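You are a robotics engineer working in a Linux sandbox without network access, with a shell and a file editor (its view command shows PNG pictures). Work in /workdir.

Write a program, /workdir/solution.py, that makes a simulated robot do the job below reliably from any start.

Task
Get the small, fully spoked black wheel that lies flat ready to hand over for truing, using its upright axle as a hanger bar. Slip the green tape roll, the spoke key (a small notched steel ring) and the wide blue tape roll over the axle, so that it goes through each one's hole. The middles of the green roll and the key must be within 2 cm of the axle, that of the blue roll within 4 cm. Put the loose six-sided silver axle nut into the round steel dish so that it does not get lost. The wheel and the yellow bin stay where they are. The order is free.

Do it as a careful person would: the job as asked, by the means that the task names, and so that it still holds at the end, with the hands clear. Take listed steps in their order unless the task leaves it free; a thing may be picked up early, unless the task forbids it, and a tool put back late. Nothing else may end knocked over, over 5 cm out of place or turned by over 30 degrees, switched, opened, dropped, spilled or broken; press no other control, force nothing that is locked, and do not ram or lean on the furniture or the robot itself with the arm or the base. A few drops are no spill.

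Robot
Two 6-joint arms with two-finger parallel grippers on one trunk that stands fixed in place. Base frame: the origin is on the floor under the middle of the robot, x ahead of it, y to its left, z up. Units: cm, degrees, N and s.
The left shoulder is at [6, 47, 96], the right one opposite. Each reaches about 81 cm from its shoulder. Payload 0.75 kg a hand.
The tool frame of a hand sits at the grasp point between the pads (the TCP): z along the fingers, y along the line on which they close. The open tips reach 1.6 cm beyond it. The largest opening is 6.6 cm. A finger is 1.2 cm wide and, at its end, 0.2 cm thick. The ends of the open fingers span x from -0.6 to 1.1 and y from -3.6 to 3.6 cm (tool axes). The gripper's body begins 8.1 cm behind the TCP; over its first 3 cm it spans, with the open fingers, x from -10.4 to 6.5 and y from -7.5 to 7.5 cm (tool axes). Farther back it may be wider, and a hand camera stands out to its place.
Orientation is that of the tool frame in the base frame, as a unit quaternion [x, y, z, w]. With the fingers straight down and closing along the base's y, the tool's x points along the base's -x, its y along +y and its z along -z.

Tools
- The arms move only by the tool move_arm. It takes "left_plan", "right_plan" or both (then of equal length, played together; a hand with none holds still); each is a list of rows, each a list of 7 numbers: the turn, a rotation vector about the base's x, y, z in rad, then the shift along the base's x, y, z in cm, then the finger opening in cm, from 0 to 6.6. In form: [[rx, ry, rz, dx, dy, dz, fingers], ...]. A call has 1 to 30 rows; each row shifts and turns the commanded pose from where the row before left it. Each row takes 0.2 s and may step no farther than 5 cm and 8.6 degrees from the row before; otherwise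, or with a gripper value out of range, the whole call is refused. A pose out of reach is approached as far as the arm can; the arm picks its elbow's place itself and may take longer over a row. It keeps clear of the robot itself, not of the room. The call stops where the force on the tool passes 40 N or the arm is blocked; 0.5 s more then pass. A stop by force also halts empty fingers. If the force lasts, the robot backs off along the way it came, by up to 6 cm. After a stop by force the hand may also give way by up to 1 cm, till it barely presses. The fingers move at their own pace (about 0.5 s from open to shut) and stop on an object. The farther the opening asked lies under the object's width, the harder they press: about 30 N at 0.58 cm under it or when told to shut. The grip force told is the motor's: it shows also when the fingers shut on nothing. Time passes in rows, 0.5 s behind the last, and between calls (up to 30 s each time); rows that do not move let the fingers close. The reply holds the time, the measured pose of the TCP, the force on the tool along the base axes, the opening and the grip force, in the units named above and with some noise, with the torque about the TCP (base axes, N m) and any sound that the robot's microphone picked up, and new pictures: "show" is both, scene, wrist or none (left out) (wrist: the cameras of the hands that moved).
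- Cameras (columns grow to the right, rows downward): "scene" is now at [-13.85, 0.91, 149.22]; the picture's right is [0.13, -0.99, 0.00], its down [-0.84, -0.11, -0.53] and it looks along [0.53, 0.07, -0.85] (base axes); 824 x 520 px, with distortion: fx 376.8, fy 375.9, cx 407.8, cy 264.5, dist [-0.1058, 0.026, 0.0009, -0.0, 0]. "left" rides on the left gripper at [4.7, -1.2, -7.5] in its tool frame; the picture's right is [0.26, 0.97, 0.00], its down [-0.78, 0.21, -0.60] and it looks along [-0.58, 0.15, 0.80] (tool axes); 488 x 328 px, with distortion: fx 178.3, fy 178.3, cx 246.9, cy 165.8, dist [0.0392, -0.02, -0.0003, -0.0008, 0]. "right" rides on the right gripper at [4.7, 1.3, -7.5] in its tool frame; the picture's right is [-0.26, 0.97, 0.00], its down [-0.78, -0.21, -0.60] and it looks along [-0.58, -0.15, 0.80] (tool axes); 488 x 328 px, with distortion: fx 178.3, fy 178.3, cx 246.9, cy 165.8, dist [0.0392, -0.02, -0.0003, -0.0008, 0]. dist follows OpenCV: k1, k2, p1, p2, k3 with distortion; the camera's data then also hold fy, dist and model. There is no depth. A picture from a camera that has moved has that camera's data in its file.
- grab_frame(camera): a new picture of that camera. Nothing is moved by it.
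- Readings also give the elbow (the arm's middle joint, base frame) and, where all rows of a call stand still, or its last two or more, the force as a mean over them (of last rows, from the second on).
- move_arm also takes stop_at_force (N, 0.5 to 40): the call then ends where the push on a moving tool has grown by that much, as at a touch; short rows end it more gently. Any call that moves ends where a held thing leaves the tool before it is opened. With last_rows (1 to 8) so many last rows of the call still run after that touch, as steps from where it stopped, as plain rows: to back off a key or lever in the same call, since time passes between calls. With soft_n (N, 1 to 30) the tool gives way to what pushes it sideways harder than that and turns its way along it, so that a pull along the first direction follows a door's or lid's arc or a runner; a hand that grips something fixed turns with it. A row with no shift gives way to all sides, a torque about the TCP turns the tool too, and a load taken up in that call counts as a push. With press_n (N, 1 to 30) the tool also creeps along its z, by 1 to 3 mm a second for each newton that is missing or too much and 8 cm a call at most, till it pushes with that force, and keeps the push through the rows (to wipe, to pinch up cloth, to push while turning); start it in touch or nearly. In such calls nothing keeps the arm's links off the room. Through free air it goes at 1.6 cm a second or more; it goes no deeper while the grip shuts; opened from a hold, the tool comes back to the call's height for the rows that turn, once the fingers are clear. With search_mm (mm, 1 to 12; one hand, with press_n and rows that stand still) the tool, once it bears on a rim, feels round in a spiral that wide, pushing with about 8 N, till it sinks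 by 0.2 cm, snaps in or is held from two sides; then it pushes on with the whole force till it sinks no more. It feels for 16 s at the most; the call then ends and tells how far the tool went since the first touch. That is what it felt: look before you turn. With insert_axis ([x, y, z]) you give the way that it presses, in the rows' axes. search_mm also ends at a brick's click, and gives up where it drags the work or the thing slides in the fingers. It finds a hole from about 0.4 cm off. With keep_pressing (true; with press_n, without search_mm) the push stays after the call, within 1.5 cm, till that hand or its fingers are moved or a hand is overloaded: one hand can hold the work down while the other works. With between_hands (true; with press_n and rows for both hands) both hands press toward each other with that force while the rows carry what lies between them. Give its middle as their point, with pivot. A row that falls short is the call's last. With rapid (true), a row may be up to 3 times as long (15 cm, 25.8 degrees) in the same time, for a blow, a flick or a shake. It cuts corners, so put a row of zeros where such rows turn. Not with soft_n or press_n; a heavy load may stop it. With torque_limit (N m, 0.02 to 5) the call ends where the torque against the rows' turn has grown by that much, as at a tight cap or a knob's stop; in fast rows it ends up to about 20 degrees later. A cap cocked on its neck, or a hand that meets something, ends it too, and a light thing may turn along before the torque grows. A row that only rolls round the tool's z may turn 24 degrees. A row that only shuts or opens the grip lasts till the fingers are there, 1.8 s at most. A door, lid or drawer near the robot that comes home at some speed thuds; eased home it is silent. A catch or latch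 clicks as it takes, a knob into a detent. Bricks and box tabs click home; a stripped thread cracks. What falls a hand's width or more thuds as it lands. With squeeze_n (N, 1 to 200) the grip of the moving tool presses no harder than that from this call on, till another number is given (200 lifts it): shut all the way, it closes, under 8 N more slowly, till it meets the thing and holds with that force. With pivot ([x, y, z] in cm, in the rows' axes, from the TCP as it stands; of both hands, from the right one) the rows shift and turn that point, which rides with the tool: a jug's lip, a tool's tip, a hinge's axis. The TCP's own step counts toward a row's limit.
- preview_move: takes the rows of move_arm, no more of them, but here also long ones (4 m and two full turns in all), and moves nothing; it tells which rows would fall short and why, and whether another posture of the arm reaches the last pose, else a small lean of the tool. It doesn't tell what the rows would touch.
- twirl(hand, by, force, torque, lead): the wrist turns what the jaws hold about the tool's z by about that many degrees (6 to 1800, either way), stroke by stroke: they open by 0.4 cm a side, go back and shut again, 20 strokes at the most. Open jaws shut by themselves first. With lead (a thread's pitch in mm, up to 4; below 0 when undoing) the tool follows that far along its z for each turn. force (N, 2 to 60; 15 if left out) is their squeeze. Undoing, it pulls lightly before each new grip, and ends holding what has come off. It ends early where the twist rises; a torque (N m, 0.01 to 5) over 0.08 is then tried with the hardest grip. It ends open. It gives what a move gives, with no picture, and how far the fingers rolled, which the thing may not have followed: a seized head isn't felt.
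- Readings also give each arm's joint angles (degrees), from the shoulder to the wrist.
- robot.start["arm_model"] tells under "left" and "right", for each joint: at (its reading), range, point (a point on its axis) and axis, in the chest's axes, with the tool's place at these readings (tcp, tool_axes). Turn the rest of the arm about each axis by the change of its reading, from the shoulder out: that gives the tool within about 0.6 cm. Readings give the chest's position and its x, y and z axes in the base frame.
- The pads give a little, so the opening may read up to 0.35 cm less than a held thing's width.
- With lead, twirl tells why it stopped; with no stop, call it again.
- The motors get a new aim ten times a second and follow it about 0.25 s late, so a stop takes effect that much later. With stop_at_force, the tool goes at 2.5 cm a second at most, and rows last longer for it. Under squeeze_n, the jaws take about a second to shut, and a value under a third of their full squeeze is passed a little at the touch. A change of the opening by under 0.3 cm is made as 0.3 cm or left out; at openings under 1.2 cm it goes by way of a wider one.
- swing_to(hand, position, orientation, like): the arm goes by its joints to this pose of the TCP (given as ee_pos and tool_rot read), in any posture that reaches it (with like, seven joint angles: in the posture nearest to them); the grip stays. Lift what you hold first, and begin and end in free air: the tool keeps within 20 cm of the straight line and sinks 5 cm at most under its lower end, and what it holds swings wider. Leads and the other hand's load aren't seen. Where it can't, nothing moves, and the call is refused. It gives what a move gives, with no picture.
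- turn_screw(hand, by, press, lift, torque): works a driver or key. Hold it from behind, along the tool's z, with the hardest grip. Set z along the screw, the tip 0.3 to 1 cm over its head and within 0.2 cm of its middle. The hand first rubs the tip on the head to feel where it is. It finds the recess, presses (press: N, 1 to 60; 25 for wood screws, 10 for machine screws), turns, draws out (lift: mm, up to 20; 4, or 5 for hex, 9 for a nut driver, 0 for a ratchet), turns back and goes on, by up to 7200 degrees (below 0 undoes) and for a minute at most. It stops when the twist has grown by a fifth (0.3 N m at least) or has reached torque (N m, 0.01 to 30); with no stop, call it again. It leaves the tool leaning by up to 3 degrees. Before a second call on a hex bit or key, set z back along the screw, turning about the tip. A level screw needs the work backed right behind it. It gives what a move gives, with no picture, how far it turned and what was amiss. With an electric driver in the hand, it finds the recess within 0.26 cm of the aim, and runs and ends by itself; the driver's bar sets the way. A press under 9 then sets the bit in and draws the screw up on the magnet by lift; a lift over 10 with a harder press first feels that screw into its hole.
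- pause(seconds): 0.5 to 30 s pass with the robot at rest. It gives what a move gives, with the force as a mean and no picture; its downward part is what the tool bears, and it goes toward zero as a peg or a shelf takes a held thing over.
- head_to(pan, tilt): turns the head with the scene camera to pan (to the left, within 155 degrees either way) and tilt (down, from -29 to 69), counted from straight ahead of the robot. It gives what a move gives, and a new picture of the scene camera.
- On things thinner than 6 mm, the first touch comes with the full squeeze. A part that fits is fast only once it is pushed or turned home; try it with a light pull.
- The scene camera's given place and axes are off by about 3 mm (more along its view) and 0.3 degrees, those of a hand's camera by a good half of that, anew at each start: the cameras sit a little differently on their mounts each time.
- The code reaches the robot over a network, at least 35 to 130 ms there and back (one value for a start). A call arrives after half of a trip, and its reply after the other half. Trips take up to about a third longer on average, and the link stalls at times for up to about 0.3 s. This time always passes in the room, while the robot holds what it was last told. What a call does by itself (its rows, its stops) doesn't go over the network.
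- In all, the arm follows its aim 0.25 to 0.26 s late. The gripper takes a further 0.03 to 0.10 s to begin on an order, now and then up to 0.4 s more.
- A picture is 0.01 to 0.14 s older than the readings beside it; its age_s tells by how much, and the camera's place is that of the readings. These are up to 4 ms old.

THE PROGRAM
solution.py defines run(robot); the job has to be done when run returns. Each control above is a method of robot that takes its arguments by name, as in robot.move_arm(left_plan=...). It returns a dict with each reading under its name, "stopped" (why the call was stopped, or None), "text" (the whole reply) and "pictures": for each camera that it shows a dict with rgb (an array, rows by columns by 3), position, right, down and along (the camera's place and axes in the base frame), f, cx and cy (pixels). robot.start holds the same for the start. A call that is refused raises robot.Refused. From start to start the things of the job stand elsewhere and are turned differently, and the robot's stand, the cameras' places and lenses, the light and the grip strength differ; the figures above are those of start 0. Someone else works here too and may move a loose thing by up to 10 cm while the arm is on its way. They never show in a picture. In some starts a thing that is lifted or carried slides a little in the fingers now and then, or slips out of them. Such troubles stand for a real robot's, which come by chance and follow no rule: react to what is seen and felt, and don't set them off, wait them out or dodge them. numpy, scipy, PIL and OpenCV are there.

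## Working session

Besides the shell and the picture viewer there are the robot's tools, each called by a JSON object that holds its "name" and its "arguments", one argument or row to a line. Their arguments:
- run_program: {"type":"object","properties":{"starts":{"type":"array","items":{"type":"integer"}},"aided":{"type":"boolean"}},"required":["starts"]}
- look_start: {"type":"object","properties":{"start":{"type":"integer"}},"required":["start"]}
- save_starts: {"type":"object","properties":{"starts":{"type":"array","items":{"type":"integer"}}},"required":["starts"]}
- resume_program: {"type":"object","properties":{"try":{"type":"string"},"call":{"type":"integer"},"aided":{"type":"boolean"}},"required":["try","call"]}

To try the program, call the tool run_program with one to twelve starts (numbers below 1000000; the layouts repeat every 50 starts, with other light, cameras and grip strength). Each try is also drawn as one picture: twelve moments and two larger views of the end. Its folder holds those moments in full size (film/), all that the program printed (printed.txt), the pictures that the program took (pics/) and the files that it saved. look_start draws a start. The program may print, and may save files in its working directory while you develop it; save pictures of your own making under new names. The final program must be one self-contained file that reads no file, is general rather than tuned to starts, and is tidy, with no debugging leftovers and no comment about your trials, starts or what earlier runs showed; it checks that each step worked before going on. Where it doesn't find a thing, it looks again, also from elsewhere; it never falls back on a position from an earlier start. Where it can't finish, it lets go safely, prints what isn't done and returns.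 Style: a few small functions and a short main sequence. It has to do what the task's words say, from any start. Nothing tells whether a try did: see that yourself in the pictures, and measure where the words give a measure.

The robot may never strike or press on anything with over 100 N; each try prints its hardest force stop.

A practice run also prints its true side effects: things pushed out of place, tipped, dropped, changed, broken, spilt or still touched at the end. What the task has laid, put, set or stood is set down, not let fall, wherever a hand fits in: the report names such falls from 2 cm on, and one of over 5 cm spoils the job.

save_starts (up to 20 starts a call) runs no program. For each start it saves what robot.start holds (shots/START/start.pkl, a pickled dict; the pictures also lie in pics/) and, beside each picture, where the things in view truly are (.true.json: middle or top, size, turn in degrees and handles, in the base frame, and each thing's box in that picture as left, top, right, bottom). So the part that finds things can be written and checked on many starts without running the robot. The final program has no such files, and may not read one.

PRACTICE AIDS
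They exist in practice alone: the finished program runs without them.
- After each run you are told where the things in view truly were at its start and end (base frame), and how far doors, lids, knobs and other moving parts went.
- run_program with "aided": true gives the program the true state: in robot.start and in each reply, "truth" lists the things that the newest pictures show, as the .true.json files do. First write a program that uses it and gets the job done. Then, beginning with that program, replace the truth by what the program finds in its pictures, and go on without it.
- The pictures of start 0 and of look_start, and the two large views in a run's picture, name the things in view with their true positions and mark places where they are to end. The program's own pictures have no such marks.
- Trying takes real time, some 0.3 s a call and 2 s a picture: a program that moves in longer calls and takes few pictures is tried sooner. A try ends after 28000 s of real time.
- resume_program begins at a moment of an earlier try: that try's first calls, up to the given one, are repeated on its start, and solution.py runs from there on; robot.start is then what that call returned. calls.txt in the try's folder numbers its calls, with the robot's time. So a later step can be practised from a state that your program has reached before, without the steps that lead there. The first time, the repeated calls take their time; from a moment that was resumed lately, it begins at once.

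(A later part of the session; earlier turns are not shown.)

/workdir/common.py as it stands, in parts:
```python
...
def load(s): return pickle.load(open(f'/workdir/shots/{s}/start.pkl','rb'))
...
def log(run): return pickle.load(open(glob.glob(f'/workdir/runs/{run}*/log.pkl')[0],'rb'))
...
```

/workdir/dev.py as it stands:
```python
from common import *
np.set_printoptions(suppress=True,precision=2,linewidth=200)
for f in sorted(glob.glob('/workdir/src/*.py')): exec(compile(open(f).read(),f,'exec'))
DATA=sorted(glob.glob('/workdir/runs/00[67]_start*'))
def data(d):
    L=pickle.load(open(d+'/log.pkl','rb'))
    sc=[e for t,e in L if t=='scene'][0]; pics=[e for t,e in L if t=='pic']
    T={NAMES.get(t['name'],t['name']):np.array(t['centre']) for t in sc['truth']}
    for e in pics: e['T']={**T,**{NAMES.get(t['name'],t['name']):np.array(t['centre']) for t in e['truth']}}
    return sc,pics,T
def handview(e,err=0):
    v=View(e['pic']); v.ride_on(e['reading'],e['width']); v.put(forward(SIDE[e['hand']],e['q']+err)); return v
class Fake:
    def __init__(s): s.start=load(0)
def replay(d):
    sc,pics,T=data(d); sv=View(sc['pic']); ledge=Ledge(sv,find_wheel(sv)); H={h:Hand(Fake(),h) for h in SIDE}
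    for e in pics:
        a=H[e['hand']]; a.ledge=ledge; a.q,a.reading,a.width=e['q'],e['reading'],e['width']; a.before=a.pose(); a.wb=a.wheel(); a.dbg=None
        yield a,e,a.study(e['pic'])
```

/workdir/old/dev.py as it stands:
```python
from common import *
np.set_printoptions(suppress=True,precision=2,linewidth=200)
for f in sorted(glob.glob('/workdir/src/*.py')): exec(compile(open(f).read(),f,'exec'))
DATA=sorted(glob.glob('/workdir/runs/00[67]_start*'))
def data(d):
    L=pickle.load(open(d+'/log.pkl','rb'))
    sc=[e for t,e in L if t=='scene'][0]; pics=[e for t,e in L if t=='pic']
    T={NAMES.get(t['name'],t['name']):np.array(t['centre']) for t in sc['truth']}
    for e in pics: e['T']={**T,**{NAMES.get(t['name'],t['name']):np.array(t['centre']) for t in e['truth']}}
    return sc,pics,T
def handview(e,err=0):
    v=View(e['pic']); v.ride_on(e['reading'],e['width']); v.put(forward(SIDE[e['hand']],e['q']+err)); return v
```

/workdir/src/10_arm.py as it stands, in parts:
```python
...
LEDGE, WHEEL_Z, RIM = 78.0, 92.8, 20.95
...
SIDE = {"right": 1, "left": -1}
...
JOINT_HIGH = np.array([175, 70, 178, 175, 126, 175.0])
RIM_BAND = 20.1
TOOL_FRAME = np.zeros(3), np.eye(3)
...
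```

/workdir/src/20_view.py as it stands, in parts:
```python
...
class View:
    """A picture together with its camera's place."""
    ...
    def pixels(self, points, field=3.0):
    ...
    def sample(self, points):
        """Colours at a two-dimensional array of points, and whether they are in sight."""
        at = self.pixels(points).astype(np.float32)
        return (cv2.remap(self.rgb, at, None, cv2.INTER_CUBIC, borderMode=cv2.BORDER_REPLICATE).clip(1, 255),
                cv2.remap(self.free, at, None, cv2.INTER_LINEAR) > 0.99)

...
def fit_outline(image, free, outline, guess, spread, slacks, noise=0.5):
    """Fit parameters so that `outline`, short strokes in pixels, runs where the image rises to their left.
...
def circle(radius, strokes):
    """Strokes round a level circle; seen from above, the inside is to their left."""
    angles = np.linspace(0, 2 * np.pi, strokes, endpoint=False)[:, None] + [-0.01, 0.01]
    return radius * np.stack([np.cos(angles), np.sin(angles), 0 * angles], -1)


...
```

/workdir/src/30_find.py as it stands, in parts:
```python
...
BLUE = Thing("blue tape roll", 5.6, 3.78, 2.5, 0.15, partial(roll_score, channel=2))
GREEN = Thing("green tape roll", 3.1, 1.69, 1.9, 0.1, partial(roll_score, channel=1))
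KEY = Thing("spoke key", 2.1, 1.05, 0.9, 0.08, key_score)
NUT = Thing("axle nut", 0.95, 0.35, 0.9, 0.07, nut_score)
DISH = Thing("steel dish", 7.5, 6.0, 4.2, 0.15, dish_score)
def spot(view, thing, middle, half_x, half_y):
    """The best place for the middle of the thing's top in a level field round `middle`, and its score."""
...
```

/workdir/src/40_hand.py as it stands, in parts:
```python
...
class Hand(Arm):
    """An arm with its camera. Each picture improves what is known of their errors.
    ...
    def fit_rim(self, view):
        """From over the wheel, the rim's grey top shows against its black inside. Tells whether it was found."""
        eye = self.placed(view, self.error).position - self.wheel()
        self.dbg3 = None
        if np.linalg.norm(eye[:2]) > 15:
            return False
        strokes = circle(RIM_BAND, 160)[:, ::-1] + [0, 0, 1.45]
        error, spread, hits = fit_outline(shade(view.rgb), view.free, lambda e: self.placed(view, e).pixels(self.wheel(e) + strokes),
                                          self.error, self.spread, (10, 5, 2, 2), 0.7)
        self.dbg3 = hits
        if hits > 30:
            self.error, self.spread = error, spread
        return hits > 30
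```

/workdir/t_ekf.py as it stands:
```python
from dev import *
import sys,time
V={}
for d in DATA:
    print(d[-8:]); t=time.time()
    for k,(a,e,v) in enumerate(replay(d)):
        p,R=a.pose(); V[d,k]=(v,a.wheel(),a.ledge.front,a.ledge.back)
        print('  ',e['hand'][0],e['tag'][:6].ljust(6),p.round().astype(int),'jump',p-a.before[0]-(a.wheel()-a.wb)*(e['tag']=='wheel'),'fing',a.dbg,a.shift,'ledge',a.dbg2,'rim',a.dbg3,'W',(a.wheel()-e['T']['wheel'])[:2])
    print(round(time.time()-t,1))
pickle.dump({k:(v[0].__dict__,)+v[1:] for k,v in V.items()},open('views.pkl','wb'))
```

```bash
cd /workdir && sed -i 's/^RIM_BAND = 20.1/RIM_BAND = 19.8/' src/10_arm.py && sed -i 's/\[0, 0, 1.45\]/[0, 0, 1.5]/' src/40_hand.py
python3 t_ekf.py > o.txt; cat > t_det.py <<'E'
from dev import *
import time,sys
V=pickle.load(open('views.pkl','rb'))
TH={'blue':BLUE,'green':GREEN,'key':KEY,'nut':NUT,'dish':DISH}
for n in sys.argv[1:]:
  th=TH[n]; side=1 if n in('blue','green','key') else -1; t=time.time(); print(n)
  for d in DATA:
    sc,pics,T=data(d); out=''
    for k,e in enumerate(pics):
        if SIDE[e['hand']]!=side or n not in e['T']: continue
        v=View.__new__(View); v.__dict__,W,f,b=V[d,k]
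        tr=e['T'][n]+W-e['T']['wheel']; tr[2]=LEDGE+th.height
        p,s=spot(v,th,tr,1,1); vis=v.sample(tr+circle(th.radius*.8,12))[1].mean()
        q,s2=spot(v,th,np.array([(f+b)/2,W[1]-side*41,tr[2]]),(b-f)/2,34)
        out+=f" | {'' if vis>.9 else '~'}{s:.2f}" if vis>.4 else ' | -'
        if np.linalg.norm(q-tr)>1.5 and s2>.15: out+=f" F{s2:.2f}"
    print(d[-7:],out)
  print(time.time()-t)
E
python3 t_det.py blue green key nut dish
```

```text
blue
start16  | ~0.85 | - | ~0.92 | ~0.94 | - F0.18 | - | ~0.89 | - | - | - | - | -
_start2  | 0.91 | 0.91 | 0.91 | ~0.92 | - | - | ~0.88 | - | ~0.78 | - | - | -
start17  | 0.91 | 0.92 | 0.93 | ~0.94 | ~0.89 | - | ~0.89 | - | ~0.79 | - | - | -
start24  | ~0.62 | - | 0.92 | ~0.94 | - F0.31 | - | - | - | - | - | - | -
_start3  | ~0.82 | - | 0.92 | - | - | - | - | - | - | - | - | -
start30  | 0.90 | ~0.93 | 0.92 | ~0.93 | - | - | 0.90 | ~0.51 | 0.79 | - F0.23 | - | -
start36  | ~0.84 | - F0.23 | 0.93 | ~0.93 | - | - | - F0.21 | - | - F0.24 | - | - | -
_start7  | 0.89 | 0.93 | 0.91 | ~0.95 | - | - | 0.91 | ~0.72 | 0.85 | - | - | - F0.25
start71  | 0.88 | ~0.92 | 0.92 | ~0.93 | - | - | - | - | 0.85 | ~0.33 | - | -
_start9  | 0.89 | ~0.91 | 0.92 | ~0.93 | - | - | ~0.71 | - | ~0.60 | - | - | -
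7.200881481170654
green
start16  | 0.91 | 0.93 | 0.86 | - | 0.94 | 0.95 | 0.88 | 0.88 | 0.48 | 0.49 | ~0.69 | ~0.80
_start2  | 0.86 | 0.87 | 0.85 | ~0.80 | 0.89 | ~0.76 | ~0.87 | 0.86 | 0.90 | 0.90 | 0.86 | 0.87
start17  | 0.87 | ~0.91 | 0.88 | ~0.85 | 0.95 | 0.95 | 0.95 | 0.95 | 0.40 | 0.86 | 0.83 | 0.85
start24  | 0.94 | 0.95 | 0.85 | 0.83 | 0.93 | 0.95 | 0.91 | ~0.84 | 0.87 | - | - | -
_start3  | 0.92 | 0.91 | 0.86 | 0.86 | 0.95 | 0.95 | 0.91 | ~0.68 | ~0.82 | - | - | -
start30  | 0.84 | 0.86 | 0.85 | ~0.81 | 0.92 | 0.91 | - | - | 0.54 | 0.86 | ~0.81 | ~0.83
start36  | 0.90 | 0.93 | 0.86 | 0.86 | 0.94 | 0.94 | 0.86 | - | 0.89 | ~0.12 | - | -
_start7  | 0.84 | 0.86 | 0.86 | 0.84 | 0.90 | 0.86 | - | ~0.85 | 0.90 | 0.89 | 0.89 | 0.88
start71  | ~0.87 | - | - | - | 0.94 | 0.93 | 0.95 | ~0.95 | 0.61 | ~0.43 | - | ~0.56
_start9  | 0.84 | ~0.73 | 0.83 | 0.85 | 0.93 | 0.94 | - | ~0.66 | 0.82 | 0.88 | 0.85 | 0.85
10.932696104049683
key
start16  | 1.14 | ~1.00 | 1.18 | 1.23 | - F0.39 | - F0.38 | 1.21 | 1.24 | 0.97 | - F0.52 | - F0.51 | - F0.52
_start2  | 1.12 | 1.16 | - | - F0.34 | ~0.82 | - F0.26 | 1.15 | 1.25 | - F0.50 | - F0.57 | - F0.52 | - F0.49
start17  | 0.94 | 0.99 | - F0.38 | - F0.25 | 1.02 | - | 1.11 | ~0.75 | 0.93 | 1.03 | 1.07 | 1.08
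start24  | 1.05 | - F0.46 | - F0.48 | - F0.46 | 1.15 | ~1.04 | 1.07 | 1.14 | - F0.49 | - F0.55 | - F0.53 | - F0.49
_start3  | 1.07 | 1.15 | 1.12 | - F0.54 | 1.20 | ~0.79 | 1.16 | 1.21 | 0.55 | 0.41 F0.48 | ~0.66 | ~0.86
start30  | - F0.46 | - F0.35 | - F0.47 | - F0.43 | - F0.30 | - F0.40 | 1.12 | - F0.32 | - F0.49 | - F0.58 | - F0.53 | - F0.53
start36  | 1.11 | 1.17 | - F0.47 | - F0.41 | 1.19 | - F0.31 | 1.16 | 1.26 | - F0.50 | - F0.54 | - F0.51 | - F0.50
_start7  | 0.92 | 1.13 | ~0.91 | - F0.36 | ~0.82 | - F0.32 | 1.09 | 1.20 | ~0.47 | ~0.60 | ~0.85 | ~0.69
start71  | 0.77 | 0.90 | 0.87 | 0.87 | 1.00 | ~0.78 | 0.95 | ~0.93 | 0.47 F0.49 | 0.56 | 1.01 | 0.97
_start9  | 0.79 | 0.89 | - F0.48 | - F0.39 | - F0.27 | - F0.29 | 0.96 | - | - F0.54 | ~0.17 F0.58 | ~0.37 F0.49 | ~0.40 F0.48
16.724970817565918
nut
start16  | 0.72 | 0.94 | 1.04 | 1.04 | - F0.33 | - F0.26 | ~0.13 F0.19
_start2  | - F0.19 | - F0.22 | 1.72 | 1.99 | ~0.50 | 1.64 | - F0.24
start17  | ~0.01 F0.20 | - F0.20 | 1.76 | 1.92 | - F0.25 | - F0.18 | 0.71
start24  | ~0.19 F0.23 | ~1.52 | 1.81 | - F0.24 | 1.51 | - F0.22 | 0.82
_start3  | 0.43 | 0.95 | 1.11 | 1.37 | - F0.17 | - F0.18 | -
start30  | ~0.03 | - F0.18 | 1.35 | 1.53 | - F0.17 | - F0.21 | ~-0.00 F0.19
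start36  | 1.27 | 1.66 | 1.85 | 1.60 | 1.63 | 1.61 | 0.38
_start7  | - F0.35 | - F0.23 | 1.41 | 1.78 | - F0.27 | - F0.22 | - F0.26
start71  | - F0.17 | - F0.17 | 1.44 | 1.92 | - F0.20 | - F0.25 | 0.38
_start9  | 1.27 | 1.21 | 1.97 | 1.85 | 1.75 | 1.73 | - F0.25
4.701905012130737
dish
start16  | 1.03 | - F0.39 | - F0.36 | - F0.38 | 0.97 | ~0.79 | - F0.79
_start2  | 1.19 | - | - | - F0.23 | 0.96 | ~0.86 | - F0.72
start17  | - | - F0.39 | - F0.27 | - F0.28 | ~0.91 | ~0.82 | - F0.69
start24  | 1.13 | ~0.92 | ~0.85 | ~0.84 | ~0.88 | ~0.85 | 0.66 F0.68
_start3  | 1.02 | - | - F0.40 | - F0.40 | ~0.90 | ~0.91 | - F0.72
start30  | - F0.29 | - F0.32 | - F0.30 | - F0.26 | ~0.96 | ~0.91 | - F0.70
start36  | 1.30 | ~0.79 | ~1.04 | ~1.02 | ~0.83 | ~0.82 | 0.71 F0.77
_start7  | - F0.33 | - F0.37 | - F0.38 | - F0.24 | ~0.93 | ~0.89 | - F0.71
start71  | ~0.53 F0.57 | - F0.27 | - | - F0.23 | ~0.79 | ~0.85 | - F0.66
_start9  | - | - F0.32 | - F0.30 | - F0.26 | ~0.79 | ~0.82 | - F0.71
1.8255035877227783
```

```bash
cd /workdir && cat > t_core.py <<'E'
from dev import *
V=pickle.load(open('views.pkl','rb'))
for n,th,r in (('green',GREEN,2.04),('blue',BLUE,4.125),('key',KEY,1.05)):
  print(n)
  for d in DATA:
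    sc,pics,T=data(d); out=''
    for k,e in enumerate(pics):
        if e['hand']!='right' or e['tag']=='wheel': continue
        v=View.__new__(View); v.__dict__,W,f,b=V[d,k]
        tr=e['T'][n]+W-e['T']['wheel']; tr[2]=LEDGE+th.height
        p,s=spot(v,th,tr,1,1)
        if s<.7 or v.position[2]>95: continue
        st=circle(r,60) if n!='key' else circle(r,60)[:,::-1]
        x,c,h=fit_outline(np.log(v.rgb[...,0]+12),v.free,lambda x:v.pixels(x+st),p,np.eye(3)*.25,(4,2,2))
        out+=f" | {x-p} {h}"
    print(d[-7:],out)
E
python3 t_core.py
```

```text
green
start16  | [ 0.   -0.    0.08] 60 | [ 0.03 -0.07  0.09] 60
_start2  | [ 0.07 -0.37  0.22] 35 | [-0.02 -0.06  0.09] 32 | [ 0.18 -0.26  0.24] 60
start17  | [-0.01 -0.05  0.05] 53 | [0.01 0.   0.02] 60 | [0.01 0.01 0.02] 60
start24  | [ 0.01 -0.16  0.1 ] 60 | [ 0.02 -0.01  0.11] 60 | [0.04 0.   0.07] 60
_start3  | [ 0.21 -0.29  0.26] 60 | [-0.   -0.02  0.18] 60
start30  | [ 0.2  -0.41  0.23] 37 | [-0.05 -0.11  0.19] 60
start36  | [ 0.12 -0.24  0.17] 60 | [ 0.01 -0.01  0.09] 60
_start7  | [ 0.16 -0.64  0.41] 60 | [-0.08 -0.22  0.32] 60 | [ 0.49 -0.56  0.52] 50
start71  | [ 0.   -0.    0.09] 60 | [ 0.01 -0.01  0.1 ] 52
_start9  | [ 0.33 -0.73  0.41] 60 | [-0.01 -0.08  0.2 ] 60
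blue
start16  | [-0.03  0.02  0.01] 46
_start2  | [-0.01  0.02 -0.12] 52
start17  | [ 0.    0.   -0.04] 50
start24  | [-0.01  0.03 -0.05] 49
_start3 
start30  | [-0.01 -0.01  0.1 ] 51
start36  | [ 0.01 -0.01  0.  ] 60
_start7  | [ 0.02 -0.03  0.06] 52 | [-0.04  0.02  0.15] 34
start71  | [ 0.01  0.01 -0.11] 54
_start9  | [-0.01  0.02 -0.06] 53
key
start16  | [ 0.01  0.22 -0.26] 60 | [-0.01  0.   -0.2 ] 60
_start2  | [ 0.03  0.09 -0.19] 60
start17  | [ 0.05  0.02 -0.03] 29
start24  | [0.02 0.03 0.03] 44 | [-0.   -0.06  0.26] 60
_start3  | [ 0.17  0.11 -0.2 ] 26 | [-0.    0.   -0.32] 60
start30 
start36  | [-0.01 -0.03  0.05] 60
_start7  | [ 0.09  0.24 -0.28] 60
start71  | [ 0.05 -0.19  0.15] 60 | [-0.14  0.01  0.08] 24 | [-0.12 -0.22  0.32] 45
_start9 
```

```bash
cd /workdir && cat > t_go.py <<'E'
from dev import *
for d in DATA[:3]:
    L=pickle.load(open(d+'/log.pkl','rb')); print(d)
    for t,e in L:
        if t=='go' and e['hand']=='right' and e['pace']<2: print(e['pace'],'want',e['want']-e['q0'],'moved',e['q']-e['q0'],'q-cmd',e['q']-e['cmd'],'err',e['err'])
E
python3 t_go.py | cut -c1-200 | head -50
```

```text
/workdir/runs/006_start16
1.5 want [ 0.07  7.8   2.53  4.89 -6.74 -9.18] moved [-0.05  7.86  2.5   4.9  -6.82 -8.91] q-cmd [ 0.01  0.16 -0.09 -0.29  0.14  0.06] err [ 0.01 -0.11 -0.03]
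0.5 want [ 0.75 -0.52  0.48  0.26 -0.25  0.06] moved [ 0.75 -0.36  0.62  0.29 -0.6  -0.02] q-cmd [-0.1   2.16  0.06 -0.26 -0.19 -0.35] err [-0.04 -0.04 -0.19]
0.5 want [-0.55  0.34 -1.84 -0.94  1.39  0.95] moved [-0.44  0.33 -1.94 -1.12  1.39  1.23] q-cmd [ 0.17  0.12  0.66  0.03 -0.33 -0.04] err [0.03 0.03 0.02]
0.5 want [-0.07 -0.37  0.44  0.18  0.   -0.22] moved [-0.07 -0.14  0.35  0.22  0.16 -0.31] q-cmd [ 0.13  2.34 -0.08 -0.23 -0.17 -0.15] err [-0.01  0.04 -0.09]
0.5 want [-0.12 -1.35  2.16  0.42 -0.68 -0.86] moved [-0.1  -1.4   2.11  0.38 -0.55 -0.64] q-cmd [ 0.15  2.17 -0.09 -0.29  0.08  0.11] err [0.   0.03 0.05]
1.5 want [  0.01  10.21   2.62  17.66  -4.89 -21.14] moved [  0.15  10.1    2.65  18.12  -4.74 -21.71] q-cmd [ 0.02  0.02  0.04  0.17  0.32 -0.55] err [0.   0.15 0.12]
0.5 want [ 0.47 -0.61  0.17 -0.9  -0.38  1.67] moved [ 0.37 -0.46  0.23 -0.67 -0.54  1.41] q-cmd [-0.13  1.92  0.08  0.24  0.1  -0.45] err [ 0.02 -0.1  -0.11]
0.5 want [-1.21 -0.28 -0.17 -1.4   0.94  0.38] moved [-1.06 -0.42 -0.07 -1.14  0.68  0.49] q-cmd [ 0.17  1.71  0.74  0.41 -0.45 -0.24] err [0.01 0.04 0.05]
0.5 want [ 0.15 -0.78  0.3  -0.89  0.22  0.93] moved [ 0.27 -0.7   0.31 -0.93  0.24  1.06] q-cmd [ 0.02  1.84  0.07  0.26 -0.32 -0.16] err [-0.06  0.07 -0.06]
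0.5 want [ 0.31 -0.36 -0.31 -0.6  -0.11  1.03] moved [ 0.37 -0.37 -0.39 -1.06 -0.15  1.26] q-cmd [ 0.04  1.81  0.61 -0.18  0.12  0.03] err [-0.01  0.   -0.01]
1.5 want [  0.04   8.55   2.75   9.    -6.41 -13.41] moved [ -0.02   8.54   2.74   8.77  -6.27 -13.22] q-cmd [ 0.04  0.02  0.06 -0.25  0.28  0.21] err [-0.06 -0.02 -0.01]
0.5 want [ 0.57 -0.3  -1.06 -0.78  0.23  1.77] moved [ 0.34 -0.15 -1.12 -0.99  0.16  1.83] q-cmd [-0.16  2.07  0.57 -0.39 -0.06 -0.02] err [ 0.01 -0.2  -0.11]
0.5 want [-0.92 -1.53  1.23 -0.48  0.83 -0.31] moved [-0.92 -1.49  1.01 -0.54  0.97 -0.32] q-cmd [ 0.05  2.01 -0.15 -0.37  0.1   0.12] err [ 0.09 -0.    0.07]
0.5 want [ 0.01  0.81 -0.24  0.41 -0.34 -0.46] moved [ 0.01  0.69  0.04  0.61 -0.72 -0.92] q-cmd [ 0.05 -0.09  0.88  0.04 -0.16 -0.34] err [-0.05 -0.06 -0.05]
0.5 want [ 0.91 -0.13 -0.71 -0.41  0.21  1.71] moved [ 0.82 -0.08 -0.83 -0.2   0.26  1.6 ] q-cmd [-0.15  2.07  0.65 -0.14  0.1  -0.16] err [ 0.1  -0.04  0.05]
1.5 want [ 6.76 11.43 -9.47 -3.23 -5.5   6.28] moved [ 6.72 11.52 -9.38 -2.98 -5.27  6.02] q-cmd [-0.13  0.07  0.86  0.21  0.44 -0.41] err [-0.08 -0.01 -0.15]
1 want [ 2.24  5.48 -6.37 -1.99 -0.57  3.29] moved [ 2.24  5.74 -6.63 -1.97 -0.43  3.39] q-cmd [-0.11  0.3   0.58  0.13  0.49 -0.2 ] err [ 0.04  0.07 -0.1 ]
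0.5 want [ 0.4  -1.04  0.54 -0.49  0.11  0.67] moved [ 0.45 -0.73  0.53 -0.8   0.34  0.97] q-cmd [-0.06  2.58  0.04 -0.19  0.1   0.05] err [-0.02 -0.02 -0.37]
0.5 want [ 0.04 -0.2  -0.9  -0.05  0.46  0.27] moved [ 0.14 -0.09 -0.71 -0.26  0.39  0.69] q-cmd [ 0.02  2.57  0.87 -0.26 -0.07  0.35] err [-0.05  0.01 -0.25]
0.5 want [-0.9   0.21 -0.64  0.69  0.55 -1.29] moved [-0.81  0.17 -0.59  0.54  0.57 -1.16] q-cmd [ 0.24  0.15  0.85 -0.19 -0.02 -0.02] err [-0.07  0.02 -0.02]
0.5 want [ 0.21  0.26 -0.22 -0.04 -0.21  0.21] moved [ 0.18  0.21 -0.18 -0.04 -0.32  0.04] q-cmd [-0.05  0.11  0.86 -0.18  0.32  0.02] err [ 0.04 -0.02  0.05]
0.5 want [ 0.63 -0.08  0.3  -0.33 -0.32  0.75] moved [ 0.57 -0.11  0.55 -0.1  -0.67  0.46] q-cmd [-0.1   2.5   0.29  0.05  0.01 -0.21] err [ 0.04 -0.01 -0.06]
0.5 want [-1.07  0.17 -0.69  0.42  1.11 -0.87] moved [-0.97  0.17 -0.58  0.15  0.94 -0.31] q-cmd [ 0.3   0.14  0.96 -0.39 -0.19  0.49] err [-0.02  0.02 -0.08]
/workdir/runs/006_start2
1.5 want [  0.04   8.62   2.04   9.17  -5.86 -12.37] moved [ -0.01   8.68   2.01   9.69  -5.84 -12.83] q-cmd [ 0.06  0.28 -0.13 -0.26  0.4  -0.11] err [0.1  0.01 0.04]
0.5 want [ 0.8  -0.37  0.14 -0.36 -0.35  1.04] moved [ 0.63  0.02  0.32 -0.1  -0.51  0.39] q-cmd [-0.33  2.25  0.06  0.46  0.23 -0.95] err [-0.1  -0.11 -0.31]
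0.5 want [-0.76 -0.12 -1.47 -1.66  1.17  1.58] moved [-0.63 -0.18 -1.83 -2.46  1.14  2.29] q-cmd [ 0.21  2.06  0.44 -0.44 -0.18  0.11] err [ 0.1  -0.03  0.08]
0.5 want [-0.   -0.31  0.64  0.77  0.01 -0.55] moved [-0.1  -0.31  0.58  0.84  0.01 -0.41] q-cmd [ 0.06  2.07 -0.07 -0.41 -0.16  0.21] err [ 0.06 -0.07  0.04]
0.5 want [ 0.44 -1.07  1.99  0.88 -0.6  -1.08] moved [ 0.65 -1.12  1.91  0.86 -0.84 -0.62] q-cmd [-0.05  1.99 -0.14 -0.46  0.06  0.62] err [0.09 0.07 0.04]
1.5 want [  0.38  10.85   3.02  24.23  -3.75 -27.77] moved [  0.4   10.8    2.76  23.9   -3.78 -27.96] q-cmd [-0.33  0.21 -0.39 -0.49  0.19  0.25] err [0.14 0.04 0.11]
0.5 want [ 0.68 -0.67  0.35 -0.34 -0.32  1.61] moved [ 0.83 -0.73  0.53 -0.26 -0.47  1.77] q-cmd [-0.19  1.67 -0.11 -0.16  0.05 -0.02] err [-0.12  0.01 -0.05]
0.5 want [-1.6  -0.21 -0.1  -1.57  0.95  0.15] moved [-1.43 -0.3  -0.24 -1.72  0.77  0.47] q-cmd [ 0.25  1.6   0.43 -0.34 -0.26  0.24] err [0.08 0.07 0.09]
0.5 want [ 0.24 -0.87  0.47 -0.78  0.01  1.12] moved [ 0.52 -0.73  0.46 -0.73  0.02  1.03] q-cmd [ 0.02  1.77 -0.19 -0.23 -0.18  0.03] err [-0.1   0.15 -0.08]
0.5 want [ 0.15 -0.43 -0.34 -0.97 -0.18  1.52] moved [ 0.28 -0.53 -0.35 -1.05 -0.42  1.94] q-cmd [ 0.04  1.62  0.48 -0.33 -0.14  0.48] err [0.02 0.01 0.03]
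1.5 want [ -0.09   6.98   2.06   9.09  -5.29 -11.68] moved [ -0.21   7.09   1.91   8.68  -4.99 -11.45] q-cmd [ 0.1   0.29 -0.34 -0.77  0.27  0.55] err [-0.03 -0.08 -0.07]
0.5 want [ 0.36 -0.12 -1.24 -1.09  0.27  1.87] moved [ 0.33 -0.32 -1.59 -1.94  0.67  2.72] q-cmd [-0.04  2.13  0.44 -1.04 -0.08  0.87] err [ 0.06 -0.03  0.26]
0.5 want [-0.63 -1.37  2.18  1.03 -0.11 -1.65] moved [-0.47 -1.23  2.54  1.45 -0.18 -1.73] q-cmd [ 0.3   2.32  0.08 -0.19  0.08  0.38] err [-0.23  0.15 -0.25]
0.5 want [-0.25  0.62 -0.88 -0.17 -0.   -0.31] moved [-0.11  0.58 -0.69  0.29 -0.46 -0.38] q-cmd [ 0.38  0.2   0.76 -0.03 -0.34  0.34] err [ 0.03  0.07 -0.01]
0.5 want [ 0.5   0.12 -1.08 -1.25  0.48  1.61] moved [ 0.55  0.14 -0.98 -1.04  0.07  1.14] q-cmd [ 0.02  0.23  0.78 -0.   -0.66 -0.16] err [ 0.06 -0.02 -0.05]
1.5 want [  6.33  11.4  -10.66  -2.74  -3.97   6.11] moved [  6.26  11.31 -10.47  -2.87  -4.07   6.01] q-cmd [-0.    0.1   1.   -0.45 -0.05  0.01] err [ 0.04 -0.11 -0.04]
1 want [ 2.29  5.93 -7.62 -1.73  0.48  3.44] moved [ 2.26  6.02 -7.91 -1.78  1.08  3.6 ] q-cmd [-0.    0.22  0.63 -0.45  0.02  0.21] err [-0.07 -0.04  0.01]
0.5 want [ 0.38 -0.94  0.81 -0.26 -0.46  0.41] moved [ 0.23 -0.52  0.47  0.1  -0.03  0.2 ] q-cmd [-0.14  2.87 -0.31 -0.06  0.42 -0.07] err [ 0.05  0.01 -0.22]
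0.5 want [ 0.24 -0.23 -0.72 -0.7   0.31  0.78] moved [ 0.32 -0.16 -1.1  -0.95  0.85  1.12] q-cmd [ 0.    2.77  0.37 -0.46  0.25  0.35] err [-0.08  0.02  0.08]
0.5 want [-0.81  0.4  -0.36  0.62  0.03 -0.98] moved [-0.91  0.79 -0.84  0.36  0.3  -0.77] q-cmd [ 0.29  0.58  0.04 -0.61  0.28  0.59] err [ 0.19 -0.05 -0.14]
0.5 want [ 0.4  -0.19  0.33  0.09 -0.44  0.09] moved [ 0.42 -0.09  0.22  0.05 -0.42  0.37] q-cmd [-0.01  2.85 -0.29 -0.55  0.26  0.49] err [ 0.02  0.03 -0.03]
0.5 want [ 0.52 -0.34  0.64 -0.2  -0.52  0.16] moved [ 0.48 -0.42  0.67 -0.14 -0.52  0.18] q-cmd [-0.05  2.73 -0.21 -0.31  0.25  0.4 ] err [ 0.   -0.03  0.07]
0.5 want [-1.    0.4  -0.79  0.44  0.85 -0.91] moved [-1.09  0.63 -1.07  0.5   1.13 -0.97] q-cmd [ 0.24  0.65 -0.05 -0.47  0.45  0.44] err [ 0.06 -0.02 -0.08]
/workdir/runs/007_start17
1.5 want [  0.28  13.84   3.82  15.48  -8.47 -20.63] moved [  0.4   13.72   4.11  16.05  -8.91 -21.03] q-cmd [ 0.07 -0.13  0.07  0.02 -0.15 -0.17] err [-0.02 -0.01 -0.05]
```

```bash
cd /workdir && cat > t_go.py <<'E'
from dev import *
for d in DATA:
    L=pickle.load(open(d+'/log.pkl','rb'))
    for h in SIDE:
        E=[e for t,e in L if t=='go' and e['hand']==h]
        D=np.array([e['q']-e['cmd'] for e in E]); Wy=np.array([e['way'] for e in E]); M=np.array([e['q']-e['q0'] for e in E])
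        up=np.array([np.median(D[Wy[:,j]>0,j]) for j in range(6)]); dn=np.array([np.median(D[Wy[:,j]<0,j]) for j in range(6)])
        r=D-np.where(Wy>0,up,dn); small=np.array([e['pace']<2 for e in E])
        print(d[-7:],h[0],'up',up,'dn',dn,'sd',r.std(0),'err',np.array([e['err'] for e in E])[small].std(0))
E
python3 t_go.py | cut -c1-200
```

```text
start16 r up [-0.09  0.07  0.04 -0.29 -0.15 -0.16] dn [ 0.12  2.01  0.76 -0.05  0.14  0.02] sd [0.09 0.26 0.14 0.21 0.22 0.22] err [0.05 0.07 0.11]
start16 l up [-0.13  0.16 -0.05 -0.34 -0.33 -0.41] dn [0.08 1.75 0.77 0.2  0.12 0.13] sd [0.1  0.15 0.18 0.35 0.2  0.36] err [0.07 0.04 0.06]
_start2 r up [-0.05  0.23 -0.18 -0.48 -0.18  0.03] dn [ 0.25  1.99  0.65 -0.22  0.23  0.39] sd [0.15 0.33 0.25 0.28 0.29 0.31] err [0.09 0.07 0.12]
_start2 l up [-0.18  0.21  0.01 -0.45 -0.2  -0.09] dn [ 0.1   1.88  0.7  -0.1   0.05  0.15] sd [0.13 0.33 0.21 0.24 0.24 0.25] err [0.1  0.11 0.11]
start17 r up [-0.08 -0.12 -0.09 -0.01 -0.3  -0.17] dn [ 0.09  1.44  0.66  0.13  0.06 -0.06] sd [0.3  0.47 0.24 0.44 0.31 0.59] err [0.09 0.11 0.07]
start17 l up [-0.15  0.24 -0.07 -0.   -0.08 -0.49] dn [0.12 1.82 0.71 0.02 0.09 0.02] sd [0.18 0.31 0.28 0.44 0.24 0.55] err [0.14 0.09 0.13]
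start24 r up [-0.15  0.18 -0.06 -0.28 -0.33 -0.15] dn [ 0.22  2.15  0.77 -0.01  0.04  0.17] sd [0.14 0.33 0.24 0.2  0.24 0.3 ] err [0.11 0.09 0.19]
start24 l up [-0.18  0.18 -0.02 -0.37 -0.23 -0.15] dn [ 0.16  1.79  0.68 -0.21  0.09  0.3 ] sd [0.1  0.15 0.18 0.41 0.16 0.44] err [0.09 0.08 0.08]
_start3 r up [-0.25  0.3  -0.13 -0.2  -0.31 -0.33] dn [ 0.1   1.88  0.75 -0.04  0.27 -0.1 ] sd [0.14 0.29 0.21 0.24 0.26 0.33] err [0.1  0.08 0.11]
_start3 l up [-0.13  0.13  0.03 -0.17 -0.15 -0.02] dn [ 0.07  1.69  0.74 -0.1   0.23  0.02] sd [0.12 0.36 0.17 0.35 0.22 0.38] err [0.1  0.08 0.11]
start30 r up [-0.01  0.25 -0.02 -0.38 -0.27  0.03] dn [ 0.19  1.94  0.8  -0.1  -0.    0.24] sd [0.11 0.27 0.21 0.37 0.18 0.39] err [0.04 0.07 0.13]
start30 l up [-0.07  0.18 -0.01 -0.55 -0.27  0.07] dn [ 0.19  2.31  0.77 -0.21 -0.03  0.16] sd [0.09 0.23 0.16 0.21 0.19 0.29] err [0.04 0.09 0.06]
start36 r up [-0.07  0.26 -0.07 -0.35 -0.29  0.14] dn [ 0.15  1.83  0.6  -0.18  0.05  0.24] sd [0.09 0.34 0.19 0.31 0.21 0.33] err [0.07 0.07 0.16]
start36 l up [-0.01 -0.07 -0.   -0.33 -0.15 -0.28] dn [-0.    1.74  0.75 -0.02  0.21  0.11] sd [0.16 0.2  0.26 0.52 0.23 0.65] err [0.1  0.07 0.08]
_start7 r up [-0.21  0.26 -0.1  -0.37 -0.25 -0.3 ] dn [ 0.1   1.86  0.61  0.16  0.24 -0.01] sd [0.17 0.32 0.37 0.56 0.33 0.61] err [0.15 0.12 0.15]
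_start7 l up [-0.15  0.13  0.02 -0.45 -0.3  -0.06] dn [ 0.2   2.07  0.78 -0.09  0.07  0.15] sd [0.14 0.36 0.24 0.2  0.32 0.3 ] err [0.05 0.09 0.11]
start71 r up [-0.12  0.26 -0.11 -0.43 -0.21  0.03] dn [ 0.11  1.94  0.67 -0.22  0.11  0.2 ] sd [0.12 0.31 0.19 0.25 0.23 0.29] err [0.1  0.07 0.13]
start71 l up [-0.17  0.13 -0.09 -0.44 -0.16 -0.01] dn [ 0.12  2.12  0.86 -0.06  0.1   0.01] sd [0.13 0.22 0.22 0.19 0.15 0.25] err [0.07 0.05 0.14]
_start9 r up [-0.18 -0.06  0.14 -0.36 -0.36 -0.33] dn [0.15 1.75 1.02 0.04 0.09 0.06] sd [0.17 0.32 0.29 0.34 0.22 0.47] err [0.1  0.09 0.12]
_start9 l up [-0.09  0.02 -0.06 -0.51 -0.17 -0.21] dn [0.1  1.83 0.69 0.04 0.2  0.22] sd [0.09 0.23 0.21 0.27 0.18 0.34] err [0.08 0.06 0.07]
```

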